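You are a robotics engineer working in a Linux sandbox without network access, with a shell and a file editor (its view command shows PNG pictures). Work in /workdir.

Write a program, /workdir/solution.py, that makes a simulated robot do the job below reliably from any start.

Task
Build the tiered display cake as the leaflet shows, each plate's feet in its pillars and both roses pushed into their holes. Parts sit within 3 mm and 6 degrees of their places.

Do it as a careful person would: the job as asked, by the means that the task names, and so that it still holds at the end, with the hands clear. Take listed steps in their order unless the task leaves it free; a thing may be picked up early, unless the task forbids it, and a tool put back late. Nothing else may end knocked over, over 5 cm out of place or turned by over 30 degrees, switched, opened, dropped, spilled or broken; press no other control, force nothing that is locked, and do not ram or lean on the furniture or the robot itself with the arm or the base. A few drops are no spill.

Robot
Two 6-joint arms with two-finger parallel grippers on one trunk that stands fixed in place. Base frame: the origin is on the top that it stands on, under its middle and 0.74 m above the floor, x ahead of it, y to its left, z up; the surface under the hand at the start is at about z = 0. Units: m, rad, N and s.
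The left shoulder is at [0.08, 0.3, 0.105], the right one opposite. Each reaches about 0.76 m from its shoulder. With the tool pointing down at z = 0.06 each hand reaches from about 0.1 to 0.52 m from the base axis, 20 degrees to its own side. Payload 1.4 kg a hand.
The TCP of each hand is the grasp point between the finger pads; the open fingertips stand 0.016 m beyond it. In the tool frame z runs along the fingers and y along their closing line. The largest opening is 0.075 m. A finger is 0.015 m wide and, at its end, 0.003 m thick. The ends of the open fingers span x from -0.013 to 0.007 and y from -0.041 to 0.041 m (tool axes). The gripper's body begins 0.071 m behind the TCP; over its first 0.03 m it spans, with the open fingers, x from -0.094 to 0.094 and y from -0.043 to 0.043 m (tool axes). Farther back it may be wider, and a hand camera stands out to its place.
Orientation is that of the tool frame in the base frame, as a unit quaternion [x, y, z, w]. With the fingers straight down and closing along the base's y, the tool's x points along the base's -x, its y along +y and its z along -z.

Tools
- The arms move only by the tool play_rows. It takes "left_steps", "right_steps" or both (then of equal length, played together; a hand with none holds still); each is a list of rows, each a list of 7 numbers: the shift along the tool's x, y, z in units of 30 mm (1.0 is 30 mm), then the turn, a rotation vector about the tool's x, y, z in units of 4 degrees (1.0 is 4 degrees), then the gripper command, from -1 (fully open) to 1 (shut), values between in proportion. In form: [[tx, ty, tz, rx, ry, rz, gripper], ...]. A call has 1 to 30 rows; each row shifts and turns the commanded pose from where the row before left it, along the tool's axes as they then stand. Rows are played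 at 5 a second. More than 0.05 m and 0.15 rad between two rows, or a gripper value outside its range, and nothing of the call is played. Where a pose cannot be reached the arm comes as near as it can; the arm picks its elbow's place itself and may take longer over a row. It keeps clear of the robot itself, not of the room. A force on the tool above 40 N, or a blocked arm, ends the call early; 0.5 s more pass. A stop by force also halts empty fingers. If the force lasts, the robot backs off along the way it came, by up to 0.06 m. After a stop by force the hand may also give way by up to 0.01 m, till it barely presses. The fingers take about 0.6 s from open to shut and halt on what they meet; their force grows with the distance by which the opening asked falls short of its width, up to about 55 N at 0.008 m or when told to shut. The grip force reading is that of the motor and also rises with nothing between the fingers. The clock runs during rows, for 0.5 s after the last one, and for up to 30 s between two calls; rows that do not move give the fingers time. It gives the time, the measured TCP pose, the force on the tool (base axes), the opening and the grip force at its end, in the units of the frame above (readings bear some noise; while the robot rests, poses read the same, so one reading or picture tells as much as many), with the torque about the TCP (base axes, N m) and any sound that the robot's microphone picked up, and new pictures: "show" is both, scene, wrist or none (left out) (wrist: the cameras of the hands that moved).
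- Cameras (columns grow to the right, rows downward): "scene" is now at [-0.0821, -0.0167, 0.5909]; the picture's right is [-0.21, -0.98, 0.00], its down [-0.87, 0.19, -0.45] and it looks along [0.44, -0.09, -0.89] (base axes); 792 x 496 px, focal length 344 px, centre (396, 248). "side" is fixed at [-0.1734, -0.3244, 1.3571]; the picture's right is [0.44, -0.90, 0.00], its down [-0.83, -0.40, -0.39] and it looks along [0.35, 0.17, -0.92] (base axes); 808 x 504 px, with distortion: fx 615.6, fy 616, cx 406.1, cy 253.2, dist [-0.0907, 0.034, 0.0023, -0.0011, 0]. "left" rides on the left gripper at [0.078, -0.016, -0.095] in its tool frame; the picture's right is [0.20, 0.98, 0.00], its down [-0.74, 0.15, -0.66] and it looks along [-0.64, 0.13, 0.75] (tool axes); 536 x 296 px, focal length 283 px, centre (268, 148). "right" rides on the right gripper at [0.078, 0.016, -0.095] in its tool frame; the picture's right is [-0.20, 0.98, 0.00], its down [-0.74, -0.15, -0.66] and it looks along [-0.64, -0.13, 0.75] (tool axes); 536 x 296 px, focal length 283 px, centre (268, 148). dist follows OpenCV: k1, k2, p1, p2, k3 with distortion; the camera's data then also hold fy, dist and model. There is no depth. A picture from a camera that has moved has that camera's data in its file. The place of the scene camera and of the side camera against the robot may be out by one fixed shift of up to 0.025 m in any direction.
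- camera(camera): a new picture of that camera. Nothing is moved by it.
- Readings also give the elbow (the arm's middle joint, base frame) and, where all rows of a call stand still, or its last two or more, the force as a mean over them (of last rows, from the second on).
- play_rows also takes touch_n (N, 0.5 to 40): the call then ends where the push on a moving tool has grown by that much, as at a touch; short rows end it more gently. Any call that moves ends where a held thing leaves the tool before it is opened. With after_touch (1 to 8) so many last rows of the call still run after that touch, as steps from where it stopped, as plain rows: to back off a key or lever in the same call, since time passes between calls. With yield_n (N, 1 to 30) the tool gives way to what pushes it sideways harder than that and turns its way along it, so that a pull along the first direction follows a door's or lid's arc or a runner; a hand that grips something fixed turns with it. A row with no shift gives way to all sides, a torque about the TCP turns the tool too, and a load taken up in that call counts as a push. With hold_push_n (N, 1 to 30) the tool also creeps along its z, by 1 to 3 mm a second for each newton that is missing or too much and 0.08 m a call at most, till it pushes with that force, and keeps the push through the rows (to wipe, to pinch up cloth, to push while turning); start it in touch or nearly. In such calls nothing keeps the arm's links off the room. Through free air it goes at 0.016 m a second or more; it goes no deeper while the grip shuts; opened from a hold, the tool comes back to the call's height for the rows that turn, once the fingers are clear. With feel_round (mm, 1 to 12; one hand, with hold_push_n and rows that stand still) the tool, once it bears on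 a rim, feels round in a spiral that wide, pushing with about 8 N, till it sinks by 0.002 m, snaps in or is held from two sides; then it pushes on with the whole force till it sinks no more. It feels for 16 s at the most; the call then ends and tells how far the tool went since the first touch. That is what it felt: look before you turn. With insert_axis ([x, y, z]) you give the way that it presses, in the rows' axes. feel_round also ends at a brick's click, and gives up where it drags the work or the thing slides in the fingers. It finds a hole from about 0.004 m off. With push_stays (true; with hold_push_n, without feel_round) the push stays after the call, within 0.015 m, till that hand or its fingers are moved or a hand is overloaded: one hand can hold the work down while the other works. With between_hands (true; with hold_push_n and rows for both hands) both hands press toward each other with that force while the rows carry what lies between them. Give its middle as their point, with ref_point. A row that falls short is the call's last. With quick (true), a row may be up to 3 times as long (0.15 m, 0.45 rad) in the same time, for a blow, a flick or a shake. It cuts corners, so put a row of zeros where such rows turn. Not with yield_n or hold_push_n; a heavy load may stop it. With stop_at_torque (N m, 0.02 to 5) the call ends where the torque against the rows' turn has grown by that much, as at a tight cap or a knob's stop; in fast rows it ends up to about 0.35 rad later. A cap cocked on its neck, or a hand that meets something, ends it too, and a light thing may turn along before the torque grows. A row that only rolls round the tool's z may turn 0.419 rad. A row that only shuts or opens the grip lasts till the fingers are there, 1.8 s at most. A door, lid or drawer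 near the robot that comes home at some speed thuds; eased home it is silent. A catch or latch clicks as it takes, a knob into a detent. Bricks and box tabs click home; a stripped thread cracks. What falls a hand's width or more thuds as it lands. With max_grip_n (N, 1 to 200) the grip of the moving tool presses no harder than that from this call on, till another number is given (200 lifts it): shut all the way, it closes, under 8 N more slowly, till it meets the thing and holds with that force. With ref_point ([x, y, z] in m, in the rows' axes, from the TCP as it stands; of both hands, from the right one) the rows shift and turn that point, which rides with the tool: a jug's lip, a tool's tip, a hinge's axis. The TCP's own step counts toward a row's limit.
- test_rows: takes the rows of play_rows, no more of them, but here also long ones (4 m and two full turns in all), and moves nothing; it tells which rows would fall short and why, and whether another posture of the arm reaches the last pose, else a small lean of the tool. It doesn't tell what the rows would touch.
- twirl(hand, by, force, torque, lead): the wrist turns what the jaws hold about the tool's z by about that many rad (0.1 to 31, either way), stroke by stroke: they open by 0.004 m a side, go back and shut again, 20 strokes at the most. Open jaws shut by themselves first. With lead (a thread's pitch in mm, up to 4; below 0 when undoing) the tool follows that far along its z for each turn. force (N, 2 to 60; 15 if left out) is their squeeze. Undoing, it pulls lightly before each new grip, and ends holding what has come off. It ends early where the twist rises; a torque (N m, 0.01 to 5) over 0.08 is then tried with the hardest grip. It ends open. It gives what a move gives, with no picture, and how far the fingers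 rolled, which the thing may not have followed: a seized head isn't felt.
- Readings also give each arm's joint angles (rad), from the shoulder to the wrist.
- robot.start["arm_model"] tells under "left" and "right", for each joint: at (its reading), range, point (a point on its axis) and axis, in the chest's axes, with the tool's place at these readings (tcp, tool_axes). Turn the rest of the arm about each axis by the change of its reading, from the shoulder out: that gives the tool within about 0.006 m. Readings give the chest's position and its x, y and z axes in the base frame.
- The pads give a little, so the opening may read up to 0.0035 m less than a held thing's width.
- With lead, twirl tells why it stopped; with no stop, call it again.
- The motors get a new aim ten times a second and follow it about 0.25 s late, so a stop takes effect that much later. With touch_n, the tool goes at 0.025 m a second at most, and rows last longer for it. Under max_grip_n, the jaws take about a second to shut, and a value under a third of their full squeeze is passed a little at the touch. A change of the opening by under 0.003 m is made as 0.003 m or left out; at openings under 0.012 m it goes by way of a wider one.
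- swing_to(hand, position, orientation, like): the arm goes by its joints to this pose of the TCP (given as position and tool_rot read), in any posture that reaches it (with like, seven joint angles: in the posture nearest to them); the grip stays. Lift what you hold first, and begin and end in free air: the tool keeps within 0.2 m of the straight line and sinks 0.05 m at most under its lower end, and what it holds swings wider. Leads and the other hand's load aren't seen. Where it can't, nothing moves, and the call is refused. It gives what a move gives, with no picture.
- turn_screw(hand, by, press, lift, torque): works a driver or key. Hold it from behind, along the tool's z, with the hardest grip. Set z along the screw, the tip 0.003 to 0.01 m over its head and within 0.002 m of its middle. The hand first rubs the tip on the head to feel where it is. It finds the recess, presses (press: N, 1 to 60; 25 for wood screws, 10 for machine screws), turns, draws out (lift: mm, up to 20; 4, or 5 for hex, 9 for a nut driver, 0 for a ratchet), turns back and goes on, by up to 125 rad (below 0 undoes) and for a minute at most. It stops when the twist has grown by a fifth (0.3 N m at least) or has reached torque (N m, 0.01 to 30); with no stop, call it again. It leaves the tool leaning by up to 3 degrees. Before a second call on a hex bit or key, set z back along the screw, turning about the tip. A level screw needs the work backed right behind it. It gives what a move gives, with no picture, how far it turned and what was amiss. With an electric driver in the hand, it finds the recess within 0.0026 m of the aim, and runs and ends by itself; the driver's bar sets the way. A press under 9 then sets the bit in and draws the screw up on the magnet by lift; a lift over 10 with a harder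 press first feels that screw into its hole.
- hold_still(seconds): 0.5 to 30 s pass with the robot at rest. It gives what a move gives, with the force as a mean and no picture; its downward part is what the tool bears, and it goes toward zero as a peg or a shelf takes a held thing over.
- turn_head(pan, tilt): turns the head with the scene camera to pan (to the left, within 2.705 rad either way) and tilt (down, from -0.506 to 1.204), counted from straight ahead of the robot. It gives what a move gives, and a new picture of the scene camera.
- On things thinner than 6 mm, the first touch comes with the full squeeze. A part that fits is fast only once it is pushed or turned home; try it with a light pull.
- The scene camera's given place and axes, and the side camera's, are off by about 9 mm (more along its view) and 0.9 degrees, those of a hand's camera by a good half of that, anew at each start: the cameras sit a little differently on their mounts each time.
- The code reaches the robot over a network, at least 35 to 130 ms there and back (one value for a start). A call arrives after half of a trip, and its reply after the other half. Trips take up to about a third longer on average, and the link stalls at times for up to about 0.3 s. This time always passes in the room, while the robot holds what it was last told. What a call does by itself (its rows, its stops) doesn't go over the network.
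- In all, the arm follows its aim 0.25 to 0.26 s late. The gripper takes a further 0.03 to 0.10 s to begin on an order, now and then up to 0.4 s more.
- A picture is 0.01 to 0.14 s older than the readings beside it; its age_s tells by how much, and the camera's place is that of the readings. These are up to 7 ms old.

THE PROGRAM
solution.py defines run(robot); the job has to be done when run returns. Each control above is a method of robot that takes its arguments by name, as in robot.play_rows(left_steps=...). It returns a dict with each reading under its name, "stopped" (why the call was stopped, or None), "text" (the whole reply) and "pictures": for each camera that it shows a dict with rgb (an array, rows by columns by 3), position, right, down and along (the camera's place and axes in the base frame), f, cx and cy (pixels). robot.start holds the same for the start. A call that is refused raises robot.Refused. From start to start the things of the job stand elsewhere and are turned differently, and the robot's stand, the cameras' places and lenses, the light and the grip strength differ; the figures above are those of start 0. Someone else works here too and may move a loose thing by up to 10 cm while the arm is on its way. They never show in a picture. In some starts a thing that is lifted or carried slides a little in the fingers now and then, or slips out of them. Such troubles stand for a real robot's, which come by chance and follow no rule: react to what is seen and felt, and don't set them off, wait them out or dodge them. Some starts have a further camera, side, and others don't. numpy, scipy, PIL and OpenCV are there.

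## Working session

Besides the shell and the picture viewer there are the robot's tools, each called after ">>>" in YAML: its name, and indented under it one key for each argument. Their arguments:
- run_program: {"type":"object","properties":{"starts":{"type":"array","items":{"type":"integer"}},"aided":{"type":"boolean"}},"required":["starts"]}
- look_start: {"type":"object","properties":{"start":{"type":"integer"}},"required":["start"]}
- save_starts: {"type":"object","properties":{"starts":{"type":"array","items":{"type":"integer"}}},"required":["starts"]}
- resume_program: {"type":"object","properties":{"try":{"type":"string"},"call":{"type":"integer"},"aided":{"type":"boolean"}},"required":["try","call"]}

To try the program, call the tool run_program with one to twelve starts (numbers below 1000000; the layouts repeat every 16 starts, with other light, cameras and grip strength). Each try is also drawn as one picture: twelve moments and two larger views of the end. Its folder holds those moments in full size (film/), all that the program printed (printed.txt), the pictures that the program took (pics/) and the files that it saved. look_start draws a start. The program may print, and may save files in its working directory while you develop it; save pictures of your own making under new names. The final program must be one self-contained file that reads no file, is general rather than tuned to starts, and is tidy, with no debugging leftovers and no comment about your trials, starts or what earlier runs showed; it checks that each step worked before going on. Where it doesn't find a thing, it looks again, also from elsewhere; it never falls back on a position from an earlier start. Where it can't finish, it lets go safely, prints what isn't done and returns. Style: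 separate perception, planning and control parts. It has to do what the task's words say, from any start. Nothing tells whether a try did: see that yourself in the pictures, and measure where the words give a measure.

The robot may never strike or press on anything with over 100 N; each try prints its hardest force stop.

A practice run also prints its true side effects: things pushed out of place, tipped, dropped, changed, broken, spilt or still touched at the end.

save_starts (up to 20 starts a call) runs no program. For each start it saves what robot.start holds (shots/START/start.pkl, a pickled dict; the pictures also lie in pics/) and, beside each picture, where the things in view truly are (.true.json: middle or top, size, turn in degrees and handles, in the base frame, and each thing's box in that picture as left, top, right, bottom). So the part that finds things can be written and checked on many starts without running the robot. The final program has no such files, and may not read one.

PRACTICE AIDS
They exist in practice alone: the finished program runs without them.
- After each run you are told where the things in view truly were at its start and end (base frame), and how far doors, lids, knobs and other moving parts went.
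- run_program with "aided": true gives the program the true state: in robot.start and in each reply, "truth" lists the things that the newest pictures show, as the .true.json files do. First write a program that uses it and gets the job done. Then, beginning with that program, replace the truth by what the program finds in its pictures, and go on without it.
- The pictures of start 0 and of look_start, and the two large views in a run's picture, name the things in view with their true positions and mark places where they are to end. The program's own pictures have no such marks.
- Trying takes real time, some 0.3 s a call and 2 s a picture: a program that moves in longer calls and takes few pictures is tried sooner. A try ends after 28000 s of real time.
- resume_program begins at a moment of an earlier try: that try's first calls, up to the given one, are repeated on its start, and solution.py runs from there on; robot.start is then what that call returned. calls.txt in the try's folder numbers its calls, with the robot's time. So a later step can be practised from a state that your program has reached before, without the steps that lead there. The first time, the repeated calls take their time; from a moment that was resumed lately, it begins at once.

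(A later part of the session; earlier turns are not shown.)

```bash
            at_rest = self.shape is not ROSE or force > 16 + 8 * self.pushes and heights[-2] - heights[-1] < 1 * MM
            if force > 8 and heights[-1] > depth - 2 * MM or at_rest and heights[-1] < 1 * MM or heights[-1] < -2.5 * MM:
                break
            arm.press(home, force)
            heights.append(self.miss(arm.held)[1])
            note("pressed", force, heights[-1], gap(arm.tool, home) * ([1e3] * 3 + [57.3] * 3))  #D
        if heights[-1] > 0.55 * depth:
            raise Setback("it does not go into its seat")
        arm.press(arm.tool, arm.weight)
        self.last_known, self.released = arm.held, True
        self.pushes += self.shape is ROSE
        self.let_go(arm, arm.tool[:3, :3] @ leaving(arm.load) if self.is_tier else 0.035 * UP)

    def check(self):
        """Makes sure that the part sits in its seat; in doubt, by pictures from further sides."""
        bench, placed = self.bench, replace(self.last_known, frame=seated_pose(self.last_known, self.seat))
        limits = np.array([2.5 * MM, (1.5 if self.shape is ROSE else 2.5) * MM, (2 if self.is_tier else 4.5) * DEG])
        views = [bench.look(camera) for camera in self.cameras]
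        for further in range(3):
            if further or not views:
                target, ranges, elevations, sights, keep_low = inspections(placed)[0]
                views.append(bench.watch(self.rig.arms, target, ranges, elevations, sights[sights[:, 2] >= self.seat[2, 3] - 1 * MM],
                                         lambda outward: keep_low * outward[:, 2] + 3 * sum(
                                             np.abs(outward @ unit(view.eye - target)) for view in views)))
            seen = fit(placed, [bench.anchored(view, self.base) or view.doubted() for view in views],
                       near(placed.frame, 2 * MM, 3 * DEG), bench.things, (8, 5, 3, 2))
            note("check", seen, self.miss(seen) * [1e3, 1e3, 57.3], true_near(seen.centre), view=views, things=[seen], others=bench.things)  #D
            if seen.score > 0.3 and (np.abs(self.miss(seen)) < limits).all():
                return bench.remember(placed) if self.is_tier else bench.seated.append(placed)
        self.last_known, self.released, self.fallen, self.cameras = seen, False, True, []
        raise Setback("it does not sit in its place")


def run(robot):
    bench, steps, fitting = Bench(Rig(robot)), list(LEAFLET_STEPS), None
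    bench, steps = restore(bench, steps)  #D
    try:
        if bench.head is None:  #D
         bench.explore()
         bench.search([step.name for step in steps if step.shape not in STANDS])
        while steps:
            checkpoint(bench, 12 - len(steps), steps[0].name)  #D
            fitting = Fitting(bench, steps)
            fitting.carry_out()
            steps.pop(0)
    except (Setback, robot.Refused) as failure:
        print(f"Giving up: {failure}. Not in place: {', '.join(step.name for step in steps)}.")
    for arm in sorted(bench.rig.arms, key=lambda arm: not arm.holds):
        with suppress(Setback, robot.Refused):
            if arm.load:
                fitting.recover()
            if arm.holds:
                fitting.set_down(arm)
            bench.park(arm)
E
python3 - <<'E'
exec(open('/workdir/dev/ed.py').read())
sub('src/b_shapes.py',("STAND_HEIGHT = 42",'TIER_NAMES = {BOTTOM: "bottom tier", MIDDLE: "middle tier", TOP: "top tier"}\nSTAND_HEIGHT = 42'))
sub('src/d_find.py',("unit([[0.01, 0, -1]])","DOWN"),("AREA = np.array([[-0.06, -0.68], [0.62, 0.6]])\n","AREA = np.array([[-0.06, -0.68], [0.62, 0.6]])\nQUARTER = np.arange(-45, 45, 15) * DEG\nDOWN = unit([[0.01, 0, -1]])\n"))
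sub('src/a_geometry.py',("def ring(",'''def nearest_turn(frame, other):
    """Of a frame's four quarter turns about its z, the one that is most like another frame."""
    return min(frame @ pose(turn(2, np.arange(4) * np.pi / 2)), key=lambda turned: norm(gap(other, turned)[3:]))


def ring('''))
sub('src/g_plan.py',("min(seat @ pose(turn(2, np.arange(4) * np.pi / 2)), key=lambda frame: norm(gap(part.frame, frame)[3:]))","nearest_turn(seat, part.frame)"),
("def released_width(",'''def as_planned(planned, part):
    change = gap(planned.frame, part.frame)
    return norm(change[:3]) < 6 * MM and norm(change[3:]) < 7 * DEG


def inspections(part):
    """The pictures that tell a part's pose: target, ranges, elevations, points to see, and the worth of a low camera."""
    shape = part.shape
    if shape in STANDS:
        return [(part.at(-0.01 * UP), (0.2, 0.24, 0.28), (25, 35, 45), part.at(ring(shape.radius, 0, np.arange(6))), 0),
                (part.at(-0.02 * UP), (0.15, 0.18, 0.22, 0.26), (-5, 0, 5, 10, 17, 25), part.at(shape.feet - 7 * MM * UP), 6)]
    if shape is ROSE:
        sights = part.at(np.r_[[shape.bottom * UP] * 3, ring(11 * MM, 0, np.arange(6))])
        return [(part.at(-6 * MM * UP), (0.15, 0.18, 0.22, 0.27), (0, 6, 12, 22, 35), sights, 6 * part.axis[2])] * 2
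    sights = part.at(ring(shape.radius, np.linspace(shape.bottom - 0.01, shape.top, 12), 2.4 * np.arange(12)))
    return [(part.at(-6 * MM * UP), (0.15, 0.18, 0.22, 0.27), (12, 22, 35), sights, 0)]


def released_width('''))
sub('src/e_calibrate.py',('''        self.first_guesses, self.marks = {}, {}
        self.sightings = {model: [] for model in models}
        self.tips = {}
        self.values = np.zeros(len(models) * len(self.SPREAD))
''','''        self.reset()

    def reset(self):
        self.first_guesses, self.marks, self.tips = {}, {}, {}
        self.sightings = {model: [] for model in self.models}
        self.values = np.zeros(len(self.models) * len(self.SPREAD))
        self.errors(self.values)
'''))
sub('src/h_control.py',("    def look(self, arm=None):",'''    def turn_head(self, aside):
        pan, tilt = self.robot.start["head pan, tilt"]
        self.robot.turn_head(pan=pan + aside, tilt=tilt)

    def look(self, arm=None):'''))
span('dev/dbg.py',"def restore():",None,'''def restore(bench, steps):
    if 'STATE' not in globals(): return bench, steps
    import io, base64
    RIG[0].calls, bench, done, *more = _U(io.BytesIO(base64.b64decode(STATE))).load(); bench.rig.take(RIG[0].start)
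    return bench, steps[done:]
''')
sub('dev/build.py',("if not l.rstrip().endswith('#D'))","if not l.rstrip().endswith('#D')).replace('\\n         bench.','\\n        bench.')"))
E
python3 -c "
import pickle; print([k for k in pickle.load(open('/workdir/shots/0/start.pkl','rb'))])"; python3 dev/build.py; python3 -m pyflakes solution.py 2>/dev/null | head; python3 dev/plantest.py short 3 5 8 | cut -c1-170; python3 dev/plantest.py tall 15; cat dev/dry.py
```

```text
['stopped', 'text', 't', 'left_position', 'left_tool_rot', 'left_wrist_force', 'left_moment', 'left_width', 'left_grasp_force', 'left_joint angles', 'left_elbow', 'right_position', 'right_tool_rot', 'right_wrist_force', 'right_moment', 'right_width', 'right_grasp_force', 'right_joint angles', 'right_elbow', 'chest position', 'chest axes', 'head pan, tilt', 'pictures', 'arm_model']
2218 lines
layout 3 -0.2
  short pillar [0.358 0.223] pick left 6.7 lean 1 | over 4.5 at [0.37 0.05 0.11] yy 0.0 zz -0.6 | seat right 0.0 lean 80 3.3s
  short pillar [0.431 0.229] pick left 0.8 lean 9 | seat left 0.2 lean 100 0.4s
  short pillar [0.395 0.09 ] pick left 0.2 lean 8 | seat left 0.0 lean 100 0.4s
  short pillar [ 0.499 -0.285] pick right 6.3 lean 9 | over 4.6 at [0.45 0.12 0.19] yy -1.0 zz -0.9 | seat left 0.0 lean 60 5.7s
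layout 5 -0.25
  short pillar [ 0.139 -0.032] pick right 0.5 lean 1 | seat right 0.0 lean 90 0.5s
  short pillar [ 0.422 -0.072] pick right 3.8 lean 1 | seat right 0.6 lean 90 0.4s
  short pillar [0.413 0.014] pick left 0.1 lean 9 | seat left 0.0 lean 100 0.3s
  short pillar [ 0.244 -0.021] pick right 11.5 lean 40 | over 4.5 at [0.39 0.16 0.1 ] yy 0.0 zz -0.9 | seat left 0.0 lean 90 2.7s
layout 8 -0.15
  short pillar [0.254 0.291] pick left 2.2 lean 2 | seat left 0.3 lean 90 0.3s
  short pillar [0.158 0.122] pick left 0.0 lean 1 | seat left 0.0 lean 90 0.4s
  short pillar [ 0.33  -0.007] pick left 17.8 lean 20 | over 4.6 at [0.25 0.16 0.11] yy -0.0 zz -0.6 | seat right 0.0 lean 80 2.7s
  short pillar [0.417 0.017] pick left 0.1 lean 9 | seat left 0.0 lean 100 0.4s
layout 15 -0.15
  tall pillar  [0.205 0.119] pick left 1.2 lean 22 | seat left 0.0 lean 70 0.4s
  tall pillar  [0.414 0.123] pick right 14.1 lean 43 | seat right 0.4 lean 50 0.3s
  tall pillar  [0.424 0.101] pick right 0.1 lean 30 | seat right 0.0 lean 30 0.4s
  tall pillar  [0.123 0.142] pick right 0.1 lean 20 | seat right 0.0 lean 20 0.5s
import pickle,sys
exec(open('/workdir/solution.py').read())
class R:
    start=pickle.load(open('/workdir/shots/7/start.pkl','rb'))
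    def play_rows(s,**k): return s.start
    def swing_to(s,**k): return s.start
    def test_rows(s,**k): s.start["right_mean force"]=0; return 0
    def camera(s,**k): return s.start
import os; os.chdir('/tmp'); run(R()); print('ok')
```

```bash
cd /workdir && ls && wc -l src/* solution.py && cat dev/build.py && cat dev/dbg.py && cat dev/l.sh
```

```text
dev
pics
runs
shots
solution.py
src
start0
   241 src/a_geometry.py
   202 src/b_shapes.py
   237 src/c_view.py
   134 src/d_find.py
   106 src/e_calibrate.py
   132 src/f_space.py
   270 src/g_plan.py
   207 src/h_control.py
   284 src/i_scene.py
   337 src/j_job.py
  2218 solution.py
  4368 total
import glob,sys,re
src=''.join(open(f).read() for f in sorted(glob.glob('/workdir/src/*.py')))
if sys.argv[1:]==['final']:
    src=''.join(l for l in src.splitlines(True) if not l.rstrip().endswith('#D')).replace('\n         bench.','\n        bench.')
else:
    src+=open('/workdir/dev/dbg.py').read()+''.join(open(f).read() if f.endswith('.py') else '\nSTATE=%r\n'%__import__('base64').b64encode(open(f,'rb').read()) for f in sys.argv[1:])+'''
_run=run
def run(robot):
    t=time.process_time()
    try: _run(Counted(robot))
    except Exception: note(traceback.format_exc()); print(traceback.format_exc()[-600:])
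    note('cpu',time.process_time()-t)
'''
compile(src,'solution.py','exec'); open('/workdir/solution.py','w').write(src); print(len(src.splitlines()),'lines')

import pickle, time, traceback, os, re
np.set_printoptions(precision=4, suppress=True, linewidth=220)
_N = [0]; RIG = []; TRUTH = []
def _fmt(a):
    if isinstance(a, (float, np.floating)): return '%.3g' % a
    if isinstance(a, Thing): return '<%s %s tilt %.1f az %.0f s %.2f>' % (a.name, a.centre, np.degrees(np.arccos(np.clip(a.axis[2], -1, 1))), np.degrees(np.arctan2(a.axis[1], a.axis[0])), a.score)
    if isinstance(a, list): return '[' + ' '.join(map(_fmt, a)) + ']'
    return str(a)
SHAPES = lambda: {k: v for k, v in globals().items() if isinstance(v, Shape)} | {'S0':STANDS[MIDDLE],'S1':STANDS[TOP],'B0':BRACKETS[MIDDLE],'B1':BRACKETS[TOP],'B2':BRACKETS[RACK]}
def _pack(t): return (next((k for k, v in SHAPES().items() if v is t.shape), None), t.frame, t.name, t.score)
def note(*a, view=None, things=(), others=()):
    tag = ''
    for v in ([] if view is None else view if isinstance(view, list) else [view]):
        _N[0] += 1; tag += ' #%d' % _N[0]
        with open('views.pkl', 'ab') as f:
            pickle.dump(dict(n=_N[0], png=cv2.imencode('.png', v.rgb)[1], q=v.q, widths=v.widths, tag=str(a[0]), call=v.call, cam=v.cam, frame=v.frame, f=v.focal, middle=v.middle, balance=v.balance, bulk=v.bulk.__dict__, truth=v.truth, things=[_pack(t) for t in things if t], others=[_pack(t) for t in others]), f)
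    with open('log.txt', 'a') as f: print('c%d' % RIG[0].calls, *map(_fmt, a), tag, file=f)
class Counted:
    def __init__(s, robot): s.r = robot; s.calls = 0; s.start = robot.start; s.Refused = robot.Refused; s.truth = robot.start.get('truth'); RIG[:] = [s]
    def __getattr__(s, n):
        def call(**k):
            s.calls += 1; o = getattr(s.r, n)(**k); s.last = o
            if n == 'camera': s.truth = o.get('truth')
            extra = [l for l in o['text'].split('\n') if re.search(r'sound|click|thud|short|keeps clear|crack', l) and 'pillar' not in l]
            if o.get('stopped') or extra: note('!!', n, o.get('stopped'), extra)
            return o
        return call
_look = Rig.look
def look(self, arm=None):
    v = _look(self, arm); v.call = RIG[0].calls; v.cam = arm.hand if arm else 'scene'; v.truth = RIG[0].truth; v.q = [a.q for a in self.arms]; v.widths = [a.width for a in self.arms]; return v
Rig.look = look
def true_near(p):
    T = RIG[0].truth or []
    t = min(T, key=lambda t: norm(p - np.array(t['centre'])), default=None)
    return t and 'TRUE %s %s tilt %s yaw %s' % (t['name'], t['centre'], t['tilt'], t['yaw'])
_play = Arm.play
def play(self, corners, *a, **k):
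    try: _play(self, corners, *a, **k)
    finally:
        with open('trace.txt', 'a') as f: print('c%d' % RIG[0].calls, self.hand, traceback.extract_stack(limit=2)[0].name, (self.tool[:3, 3] * 1e3).round(1), 'lead', (gap(self.tool, self.model.tool(self.aim)) * ([1e3] * 3 + [57.3] * 3)).round(1), 'q', np.degrees(self.q).round(0), np.degrees(self.aim - self.q).round(1), 'F', self.read('wrist_force'), 'w', self.width, file=f)
Arm.play = play
class _P(pickle.Pickler):
    def persistent_id(s, o):
        if isinstance(o, Shape): return next((k for k, v in SHAPES().items() if v is o), None)
        if isinstance(o, np.ndarray) and o.shape == (296, 536, 3): return '*pic'
        if isinstance(o, Counted): return '*robot'
        if isinstance(o, View): return '*none' if not any(o is t[0] for t in s.tips.values()) else None
        if isinstance(o, type) and globals().get(o.__name__) is o: return o.__name__
class _U(pickle.Unpickler):
    def persistent_load(s, k): return RIG[0] if k == '*robot' else np.zeros((296, 536, 3), 'uint8') if k == '*pic' else None if k == '*none' else SHAPES().get(k) or globals()[k]
def checkpoint(bench, *more):
    for v, _, _ in bench.calibration.tips.values():
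        for k in ('colour', 'hue', 'contrast', 'likeness', 'rgb', 'truth'): v.__dict__.pop(k, None)
    with open('state_%04d.pkl' % RIG[0].calls, 'wb') as f: p = _P(f); p.tips = bench.calibration.tips; p.dump((RIG[0].calls, bench, *more))
    note('checkpoint', *more)
def restore(bench, steps):
    if 'STATE' not in globals(): return bench, steps
    import io, base64
    RIG[0].calls, bench, done, *more = _U(io.BytesIO(base64.b64decode(STATE))).load(); bench.rig.take(RIG[0].start)
    return bench, steps[done:]
#!/bin/bash
# l.sh RUN [from] [to] [file]
d=$(ls -d /workdir/runs/*$1 | tail -1)
awk -v a=${2:-0} -v b=${3:-99999} '{ if (match($1,/^c[0-9]+$/)) n=substr($1,2)+0; if (n>=a && n<=b) print }' $d/${4:-log}.txt | sed -E 's/  +/ /g; s/\[ /[/g; s/ \]/]/g; s/(-?[0-9]+\.[0-9]{3})[0-9]+/\1/g; s/ (cake|sugar)//g; s/([ [-])0\./\1./g' | cut -c1-${W:-230}
```

```bash
cd /workdir && cat src/a_geometry.py src/b_shapes.py
```

```text
"""Builds the tiered display cake with a two-armed robot.

The file has five parts: geometry (the robot's and the parts' shapes), perception,
planning, control, and the job itself, which follows the leaflet's steps.
"""
from collections import Counter
from contextlib import suppress
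from copy import copy
from dataclasses import dataclass, field, replace
from functools import cached_property

import cv2
import numpy as np
from scipy import ndimage
from scipy.optimize import least_squares
from scipy.spatial.transform import Rotation

# ======================================================================================
# Geometry
# ======================================================================================

DEG = np.pi / 180
MM = 1e-3
UP = np.array([0.0, 0.0, 1.0])
HANDS = ("left", "right")


def norm(v):
    return np.linalg.norm(v, axis=-1)


def unit(v):
    v = np.asarray(v, float)
    return v / np.maximum(norm(v), 1e-12)[..., None]


def wrap(angle, period=2 * np.pi):
    return (angle + period / 2) % period - period / 2


def rot(vector):
    return cv2.Rodrigues(np.asarray(vector, float))[0]


def rotvec(matrix):
    return Rotation.from_matrix(matrix).as_rotvec()


def turn(axis, angle):
    """Rotation matrices about a coordinate axis (0, 1 or 2) for any array of angles."""
    angle = np.asarray(angle, float)
    i, j = (axis + 1) % 3, (axis + 2) % 3
    out = np.zeros(angle.shape + (3, 3))
    out[..., axis, axis] = 1
    out[..., i, i] = out[..., j, j] = np.cos(angle)
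    out[..., j, i] = np.sin(angle)
    out[..., i, j] = -np.sin(angle)
    return out


def pose(rotation=np.eye(3), position=(0.0, 0.0, 0.0)):
    rotation, position = np.asarray(rotation, float), np.asarray(position, float)
    out = np.zeros(np.broadcast_shapes(rotation.shape[:-2], position.shape[:-1]) + (4, 4))
    out[..., :3, :3], out[..., :3, 3], out[..., 3, 3] = rotation, position, 1
    return out


def shift(vector):
    return pose(position=vector)


def inverse(frame):
    back = np.swapaxes(frame[..., :3, :3], -1, -2)
    return pose(back, -(back @ frame[..., :3, 3:])[..., 0])


def apply(frame, points):
    return points @ np.swapaxes(frame[..., :3, :3], -1, -2) + frame[..., None, :3, 3]


def nudge(frame, step):
    """The frame shifted and turned about its own origin by a 6-vector in outer axes."""
    return pose(rot(step[3:6]) @ frame[:3, :3], frame[:3, 3] + step[:3])


def gap(start, goal):
    """The 6-vector that nudges one frame onto another."""
    turned = rotvec(goal[..., :3, :3] @ np.swapaxes(start[..., :3, :3], -1, -2))
    return np.concatenate([goal[..., :3, 3] - start[..., :3, 3], turned], -1)


def axis_frame(axis, origin):
    """A frame whose z is the axis and whose y is level."""
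    axis = unit(axis)
    azimuth, tilt = np.arctan2(axis[..., 1], axis[..., 0]), np.arccos(np.clip(axis[..., 2], -1, 1))
    return pose(turn(2, azimuth) @ turn(1, tilt), origin)


def levelled(frame, height):
    return pose(turn(2, np.arctan2(frame[1, 0], frame[0, 0])), [*frame[:2, 3], height])


def nearest_turn(frame, other):
    """Of a frame's four quarter turns about its z, the one that is most like another frame."""
    return min(frame @ pose(turn(2, np.arange(4) * np.pi / 2)), key=lambda turned: norm(gap(other, turned)[3:]))


def ring(radius, height, angles):
    return np.stack(np.broadcast_arrays(radius * np.cos(angles), radius * np.sin(angles), height), -1)


def grid(*axes):
    """Every combination of the given values, as one flat array for each axis."""
    return [a.ravel() for a in np.meshgrid(*axes, indexing="ij")]


class ArmModel:
    """Kinematics and bulk of one arm, with the corrections that calibration finds."""

    LOW = np.array([-2.58, -1.535, 0.035, -1.535, -1.535, -2.059])
    HIGH = np.array([2.58, 2.059, 3.054, 1.535, 1.535, 2.059])
    SHOULDER = np.array([0.02, 0.0, 0.0])
    UPPER = np.array([0.0, 0.0, 0.264])
    FORE = np.array([0.245, 0.0, 0.06])
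    LINK = np.array([0.074, 0.0, 0.0])
    TOOL = pose([[0, 0, 1], [0, 1, 0], [-1, 0, 0]], [0.1663, 0.0, -0.044])
    # For each moving link: its centre of mass, its mass, and how many joints carry it.
    MASSES = [((0, 0, 0.132), 1.4, 2), ((0.12, 0, 0.055), 1.0, 3), ((0.05, 0, 0.05), 0.45, 4), ((-0.04, 0, -0.125), 1.0, 6)]
    # Spheres (x, z, radius in mm) that fill one finger, in tool axes.
    FINGER = MM * np.array(
        [(-2, 14.5, 1.5), (3, 14.5, 1.5), (-7, 8, 1.7), (0, 9, 1.7), (6, 9, 1.7), (-14, 0, 2.5), (-5, 0, 2.5), (5, 0, 2.5)]
        + [(x, -12, 3) for x in (-24, -10, 4)] + [(x, -24, 4.5) for x in (-34, -22, -10, 3)]
        + [(x, -38, 7) for x in (-46, -30, -15, 0)] + [(x, -59, 11) for x in (-84, -64, -44, -23, -2)])

    def __init__(self, hand):
        self.side = 1 if hand == "left" else -1
        self.base = shift([0.06, 0.3 * self.side, 0.105])
        self.offsets, self.softness = np.zeros(6), np.ones(3)
        self.mount, self.skew = np.eye(4), np.eye(4)
        self.shunned = []
        lens_y = -17 * self.side
        body = [(x, y, -79, 13) for x in (-81, -56, -31, -6) for y in (-29, 0, 29)]
        body += [(-44, 0, z, 31) for z in (-115, -140, -165, -190)]
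        body += [(x, lens_y * (x + 44) / 130, -122, 8) for x in (-5, 12, 29, 46, 63)]
        body += [(87, lens_y + y, -108, 18) for y in (-11, 11)]
        links = [[(0, 0, -70, 48), (10, 0, -10, 55)],
                 [(0, 0, z, 42) for z in (55, 100, 145, 190)] + [(0, 0, 255, 54)],
                 [(25, 0, 45, 48)] + [(x, 0, 60, 35) for x in (80, 120, 160, 200)] + [(245, 0, 60, 42)],
                 [(35, 0, 15, 36), (74, 0, 66, 41)], body]
        self.links = [MM * np.array(spheres, float) for spheres in links]
        self.radii = np.concatenate([s[:, 3] for s in self.links] + [self.FINGER[:, 2]] * 2)
        self.group = np.repeat(np.arange(6), [len(s) for s in self.links] + [2 * len(self.FINGER)])
        self.round = (self.group < 5) & ~np.isclose(self.radii, 13 * MM)

    def frames(self, q):
        q = np.asarray(q)
        waist = self.base @ pose(turn(2, q[..., 0]))
        upper = waist @ pose(turn(1, q[..., 1]), self.SHOULDER)
        fore = upper @ pose(turn(1, q[..., 2] - np.pi / 2), self.UPPER)
        link = fore @ pose(turn(1, q[..., 3]), self.FORE)
        tool = link @ pose(turn(2, q[..., 4]) @ turn(0, q[..., 5]), self.LINK) @ self.TOOL
        return waist, upper, fore, link, tool

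    def tool(self, q):
        return self.frames(q)[-1]

    def solve(self, tool):
        """Joint angles that put the tool at the given poses; NaN where out of reach."""
        wrist = inverse(self.base) @ tool @ inverse(self.TOOL)
        x, y, z = np.moveaxis(wrist[..., :3, 3], -1, 0)
        waist = np.arctan2(y, x)
        rest = turn(2, -waist) @ wrist[..., :3, :3]
        yaw = np.arcsin(np.clip(rest[..., 1, 0], -1, 1))
        pitch = np.arctan2(-rest[..., 2, 0], rest[..., 0, 0])
        rest = turn(2, -yaw) @ turn(1, -pitch) @ rest
        roll = np.arctan2(rest[..., 2, 1], rest[..., 1, 1])
        out = np.hypot(x, y) - self.SHOULDER[0] - self.LINK[0] * np.cos(pitch)
        high = z + self.LINK[0] * np.sin(pitch)
        a, b = norm(self.UPPER), norm(self.FORE)
        cosine = (out ** 2 + high ** 2 - a * a - b * b) / (2 * a * b)
        bend = np.arccos(np.where(np.abs(cosine) < 1, cosine, np.nan))
        shoulder = np.arctan2(out, high) - np.arctan2(b * np.sin(bend), a + b * np.cos(bend))
        elbow = bend + np.arctan2(self.FORE[2], self.FORE[0])
        return np.stack([waist, shoulder, elbow, wrap(pitch - shoulder - elbow + np.pi / 2), yaw, roll], -1)

    def motors(self, read_pose):
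        return self.solve(self.skew @ read_pose)

    def as_read(self, q):
        """The pose that the robot itself would give for a posture."""
        return inverse(self.skew) @ self.tool(q - self.offsets)

    def slack(self, q):
        """How far (rad) a posture is from the joints' limits, from singular ones and from those that proved blocked."""
        read = self.as_read(q)
        versions = np.array([q, q - self.offsets, self.solve(read)])
        room = np.minimum(np.minimum(versions - self.LOW, self.HIGH - versions).min(-1), versions[..., 2] - 0.5).min(0)
        wrist = (inverse(self.base) @ read @ inverse(self.TOOL))[..., :2, 3]
        room = np.minimum(room, 3 * ((wrist * ring(1, 0, q[..., 0])[..., :2]).sum(-1) - 0.085))
        for posture in self.shunned:
            room = np.minimum(room, 0.045 + 0.5 * norm(q - posture) ** 2)
        return np.nan_to_num(room, nan=-1.0)

    def torques(self, q, point, force):
        """The joint torques with which the tool exerts a force at a point."""
        waist, upper, fore, link, tool = self.frames(q)
        wrist = tool @ inverse(self.TOOL)
        joints = zip((waist, upper, fore, link, link @ shift(self.LINK), wrist), (2, 1, 1, 1, 2, 0))
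        return np.stack([(np.cross(point - frame[..., :3, 3], force) * frame[..., :3, axis]).sum(-1)
                         for frame, axis in joints], -1)

    def true_joints(self, motors):
        """Where the links are, given the motors' angles: they sag, and rest on one side of the gears' play."""
        weight = sum(self.torques(motors, apply(frame, np.array([centre]))[..., 0, :], -9.8 * mass * UP) * (np.arange(6) < joints)
                     for frame, (centre, mass, joints) in zip(self.frames(motors)[1:], self.MASSES))
        sag = weight * np.repeat(self.softness[:2] * [0.0008, 0.004], 3)
        play = 0.0025 * self.softness[2] * np.tanh(weight / [1e3, 0.3, 0.3, 0.05, 0.05, 0.05])
        return motors + self.offsets + sag + play

    def fingertips(self, width):
        """The corners of the fingers that the hand's camera sees as their ends."""
        return np.array([(7.4 * MM, s * (width / 2 + 0.9 * MM) - 0.4 * MM * self.side, 11.3 * MM) for s in (1, -1)])

    def finger_centres(self, width):
        x, z, radius = self.FINGER.T
        return np.concatenate([np.c_[x, s * (width / 2 + radius), z] for s in (1, -1)])

    @staticmethod
    def hand_solids(width):
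        """Both fingers and the gripper's body as planes (n, d), inside where n.p < d."""
        half = width / 2
        fingers = [[(0, -s, 0, -half - 0.0008), (1, 0, 0, 0.008), (0, 0, 1, 0.0155), (0, 0, -1, 0.07),
                    (-1, 0, 0.9, 0.02), (0, s, 0.3, half + 0.008)] for s in (1, -1)]
        body = [(1, 0, 0, 0.012), (-1, 0, 0, 0.096), (0, 1, 0, 0.045), (0, -1, 0, 0.045),
                (0, 0, 1, -0.062), (0, 0, -1, 0.094)]
        return np.array(fingers + [body])

    def spheres(self, q, width):
        frames = self.frames(q)
        parts = [apply(frame, link[:, :3]) for frame, link in zip(frames, self.links)]
        return np.concatenate(parts + [apply(frames[-1], self.finger_centres(width))], -2)


# What a surface looks like. OPEN is whatever lies behind a thing, VAGUE has no one colour.
OPEN, WHITE, CREAM, GOLD, RIM, RIBBON, PETAL, LEAF, DARK, WOOD, MARBLE, SHADE, VAGUE = range(13)
PALE = [WHITE, CREAM, MARBLE]


class Shape:
    """What a rigid body offers: cast (rays), lines (candidate edges) and distance (to points)."""

    def edges(self, eye, spacing):
        """Points where the material changes as seen from the eye, the direction across
        each edge, and the materials before and beyond it."""
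        points, tangents = self.lines(eye, spacing)
        across = unit(np.cross(points - eye, tangents))
        before, beyond = (self.cast(eye, unit(points + side * 6e-5 * across - eye))[1] for side in (-1, 1))
        flip = before == OPEN
        across[flip], before[flip], beyond[flip] = -across[flip], beyond[flip], OPEN
        keep = (before != beyond) & (before != VAGUE) & (beyond != VAGUE)
        return points[keep], across[keep], before[keep], beyond[keep]


class Board(Shape):
    """A box that stands on its frame's origin; sizes in mm."""

    def __init__(self, size, material):
        self.half, self.material = MM * np.array(size) / 2, material
        self.middle, self.top, self.reach = UP * self.half, 2 * self.half[2], norm(self.half)

    def cast(self, eye, rays):
        near_side = (self.middle - np.sign(rays) * self.half - eye) / (rays + 1e-12)
        far_side = (self.middle + np.sign(rays) * self.half - eye) / (rays + 1e-12)
        hit = (near_side.max(1) < far_side.min(1)) & (near_side.max(1) > 0)
        return np.where(hit, near_side.max(1), np.inf), np.where(hit, self.material, OPEN)

    def lines(self, eye, spacing):
        points, tangents = [], []
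        for axis, half in enumerate(self.half):
            steps = np.linspace(-1, 1, 2 + int(min(2 * half / spacing, 40)))[1:-1]
            points.append(np.roll(np.c_[tuple(grid(steps, [-1, 1], [-1, 1]))], axis, 1))
            tangents.append(np.tile(np.eye(3)[axis], (len(points[-1]), 1)))
        return np.concatenate(points) * self.half + self.middle, np.concatenate(tangents)

    def distance(self, points):
        return box_distance(np.abs(points - self.middle) - self.half)


class Turned(Shape):
    """A solid of revolution, with holes let into its top and feet set under it.

    A profile lists (radius, height, material of the stretch up to here) in mm, from the
    bottom upward. Height 0 is the face that the part rests on once it is seated.
    """

    def __init__(self, profile, holes=(), feet=()):
        self.profile = MM * np.array(profile, float)[:, :2]
        self.radius, self.top = self.profile.max(0)
        self.material = profile[int(np.argmax(self.profile[:, 1]))][2]
        self.holes = np.array([(x * MM, y * MM, self.top) for x, y, _ in holes]).reshape(-1, 3)
        self.feet = np.array([(x * MM, y * MM, 0.0) for x, y in feet]).reshape(-1, 3)
        self.mouths = np.array([(bore + 1.5) * MM for _, _, bore in holes])
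        turned = [(np.zeros(3), profile)]
        turned += [(at, [(bore + 1.5, 0, CREAM), (bore, -1.5, CREAM), (bore, -14, DARK), (0, -14, DARK)])
                   for at, (_, _, bore) in zip(self.holes, holes)]
        turned += [(at, [(0, -7, DARK), (2.3, -7, DARK), (3.7, -4, DARK), (3.7, 0, DARK)]) for at in self.feet]
        cones = np.array([(*(at + UP * z0 * MM), r0 * MM, (r1 - r0) * MM, (z1 - z0 or 0.02) * MM, material, n)
                          for n, (at, points) in enumerate(turned)
                          for (r0, z0, _), (r1, z1, material) in zip(points, points[1:])])
        self.origins, (self.start, self.flare, self.rise) = cones[:, :3], cones[:, 3:6].T
        self.materials, self.pierced = cones[:, 6].astype(int), cones[:, 7] == 0
        self.bottom = self.origins[:, 2].min()
        self.middle = UP * (self.top + self.bottom) / 2
        self.reach = np.hypot(self.radius, (self.top - self.bottom) / 2)

    def cast(self, eye, rays):
        origin, slope = eye - self.origins, self.flare / self.rise
        radius = self.start + slope * origin[:, 2]
        climb = rays[:, 2:] * slope
        a = (rays[:, :2] ** 2).sum(1, keepdims=True) - climb ** 2
        b = rays[:, :2] @ origin[:, :2].T - radius * climb
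        root = b * b - a * ((origin[:, :2] ** 2).sum(1) - radius ** 2)
        distance = (-b - np.sign(self.rise) * np.sqrt(np.abs(root))) / (a + 1e-30)
        share = (origin[:, 2] + distance * rays[:, 2:]) / self.rise
        distance[(root < 0) | (share < -1e-3) | (share > 1 + 1e-3) | (distance < 0)] = np.inf
        if len(self.holes) and eye[2] > self.top:
            on_top = eye + rays * (self.top - eye[2]) / np.minimum(rays[:, 2:], -1e-9)
            through = (norm(on_top[:, None] - self.holes) < 0.997 * self.mouths).any(1)
            distance[np.ix_(through, self.pierced)] = np.inf
        nearest = distance.min(1)
        return nearest, np.where(np.isfinite(nearest), self.materials[distance.argmin(1)], OPEN)

    def lines(self, eye, spacing):
        counts = np.where(self.start > 0, np.clip(2 * np.pi * self.start / spacing, 10, 110), 0).astype(int)
        cone = np.repeat(np.arange(len(counts)), counts)
        angle = 2 * np.pi * (np.arange(len(cone)) + 0.3) / counts[cone]
        points = [self.origins[cone] + ring(self.start[cone], 0, angle)]
        tangents = [ring(1, 0, angle + np.pi / 2)]
        origin = eye - self.origins
        cosine = (self.start + self.flare / self.rise * origin[:, 2]) / (norm(origin[:, :2]) + 1e-9)
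        counts = np.where(np.abs(cosine) < 1, np.hypot(self.flare, self.rise) / spacing + 0.6, 0).astype(int)
        cone = np.repeat(np.arange(len(counts)), counts)
        share = (np.arange(len(cone)) % counts[cone] + 0.5) / counts[cone]
        for side in (1, -1):
            angle = np.arctan2(origin[cone, 1], origin[cone, 0]) + side * np.arccos(cosine[cone])
            along = ring(self.flare[cone], self.rise[cone], angle)
            points.append(self.origins[cone] + ring(self.start[cone], 0, angle) + share[:, None] * along)
            tangents.append(along)
        return np.concatenate(points), np.concatenate(tangents)

    def distance(self, points):
        walls = self.rise > 1.2 * MM
        offset, half = points[..., None, :] - self.origins[walls], self.rise[walls] / 2
        radius = (self.start + self.flare / 2 + np.abs(self.flare) / 4)[walls]
        beyond = np.stack([norm(offset[..., :2]) - radius, np.abs(offset[..., 2] - half) - half], -1)
        return box_distance(beyond).min(-1)

    @cached_property
    def spheres(self):
        """Centres and radii of spheres that stand for the part while it is carried."""
        if self.radius < 0.03:
            heights = np.linspace(self.bottom + 2 * MM, self.top - 0.6 * self.radius, 8)
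            centres = heights[:, None] * UP
            return centres, np.minimum(self.radius, 0.55 * (heights - self.bottom))
        angles, cake = np.arange(0, 360, 12) * DEG, self.profile[-2, 0] + 3 * MM
        layers = [(ring(self.radius - 2 * MM, 2 * MM, angles), 2.5 * MM), (self.feet - 3 * MM * UP, 4 * MM),
                  (ring(cake - 15 * MM, self.top - 16 * MM, angles[::3]), 19 * MM)]
        return np.concatenate([c for c, _ in layers]), np.concatenate([np.full(len(c), r) for c, r in layers])


def box_distance(beyond):
    return norm(np.maximum(beyond, 0)) + np.minimum(beyond.max(-1), 0)


def square(half):
    return [(half, half), (-half, half), (-half, -half), (half, -half)]


def drum(radius, bottom, top):
    return Turned([(0, bottom, VAGUE), (radius, bottom, VAGUE), (radius, top, VAGUE), (0, top, VAGUE)])


def pillar_shape(collar, shaft, peg, height):
    return Turned([(0, -13, WHITE), (peg - 1.5, -13, WHITE), (peg, -9, WHITE), (peg, 0, WHITE), (collar, 0, WHITE),
                   (collar, 3, WHITE), (shaft, 6, WHITE), (shaft, height - 10, WHITE), (collar, height - 10, WHITE),
                   (collar, height - 7.5, WHITE), (collar, height - 4.5, GOLD), (collar, height, WHITE),
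                   (5.5, height, WHITE), (4, height - 2.5, WHITE), (4, height - 11, DARK), (0, height - 11, DARK)])


def tier_shape(plate, thick, cake, ribbon, height, holes, feet=()):
    face, edge = (GOLD, RIM) if feet else (MARBLE, MARBLE)
    return Turned([(0, 0, SHADE), (plate, 0, SHADE), (plate, thick, edge), (cake + 2.5, thick, face),
                   (cake + 2.5, thick + 3, VAGUE), (cake, thick + 5, VAGUE), (cake, ribbon, RIBBON),
                   (cake, height - 3, CREAM), (cake - 1, height - 1, CREAM), (cake - 3, height, CREAM),
                   (0, height, CREAM)], holes, feet)


TALL = pillar_shape(11, 8, 4, 50)
SHORT = pillar_shape(9, 6.8, 3.7, 40)
ROSE = Turned([(0, -13, WHITE), (1.4, -13, WHITE), (2.8, -9, WHITE), (2.8, 0, WHITE), (10, 0, LEAF), (12, 3, LEAF),
               (13.2, 3, PETAL), (15.2, 8, PETAL), (16.5, 17, PETAL), (12, 21.5, PETAL), (4, 24.5, PETAL), (0, 24.5, PETAL)])
BOTTOM = tier_shape(115, 10, 95, 27, 64, [(x, y, 4.7) for x, y in square(36.8)] + [(0, 0, 3.2)])
MIDDLE = tier_shape(78, 4, 61.9, 19.7, 48, [(x, y, 3.8) for x, y in square(21.9)], square(36.8))
TOP = tier_shape(55, 4, 39, 19.7, 42, [(0, 0, 3.3)], square(21.9))
TIER_NAMES = {BOTTOM: "bottom tier", MIDDLE: "middle tier", TOP: "top tier"}
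STAND_HEIGHT = 42 * MM
STANDS = {MIDDLE: drum(57, -42, -7), TOP: drum(38, -42, -7)}
WEIGHTS = {MIDDLE: 3.5, TOP: 1.5}
RACK = Board((106, 258, 20), WOOD)
BRACKETS = {MIDDLE: Board((22, 164, 7), VAGUE), TOP: Board((22, 124, 7), VAGUE), RACK: Board((154, 24, 7), VAGUE)}
# The heights of the faces on which a stray part may come to lie.
FACES = {RACK: [RACK.top], **{tier: [tier.profile[2, 1], tier.top] for tier in (BOTTOM, MIDDLE, TOP)}}
LEAFLET, LEAFLET_LEAN = Board((3, 420, 305), WHITE), 30 * DEG


@dataclass(eq=False)
class Thing:
    """A body where it was last seen, and how plainly the pictures showed it there."""
    shape: Shape
    frame: np.ndarray
    name: str = ""
    score: float = 0.0
    covariance: np.ndarray = None

    @property
    def axis(self):
        return self.frame[:3, 2]

    @property
    def centre(self):
        return self.at(self.shape.middle)

    def at(self, points):
        return points @ self.frame[:3, :3].T + self.frame[:3, 3]

    def local(self, points):
        return (points - self.frame[:3, 3]) @ self.frame[:3, :3]

    def moved(self, motion):
        return replace(self, frame=motion @ self.frame)

    def cast(self, eye, rays):
        return self.shape.cast(self.local(eye), rays @ self.frame[:3, :3])
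```

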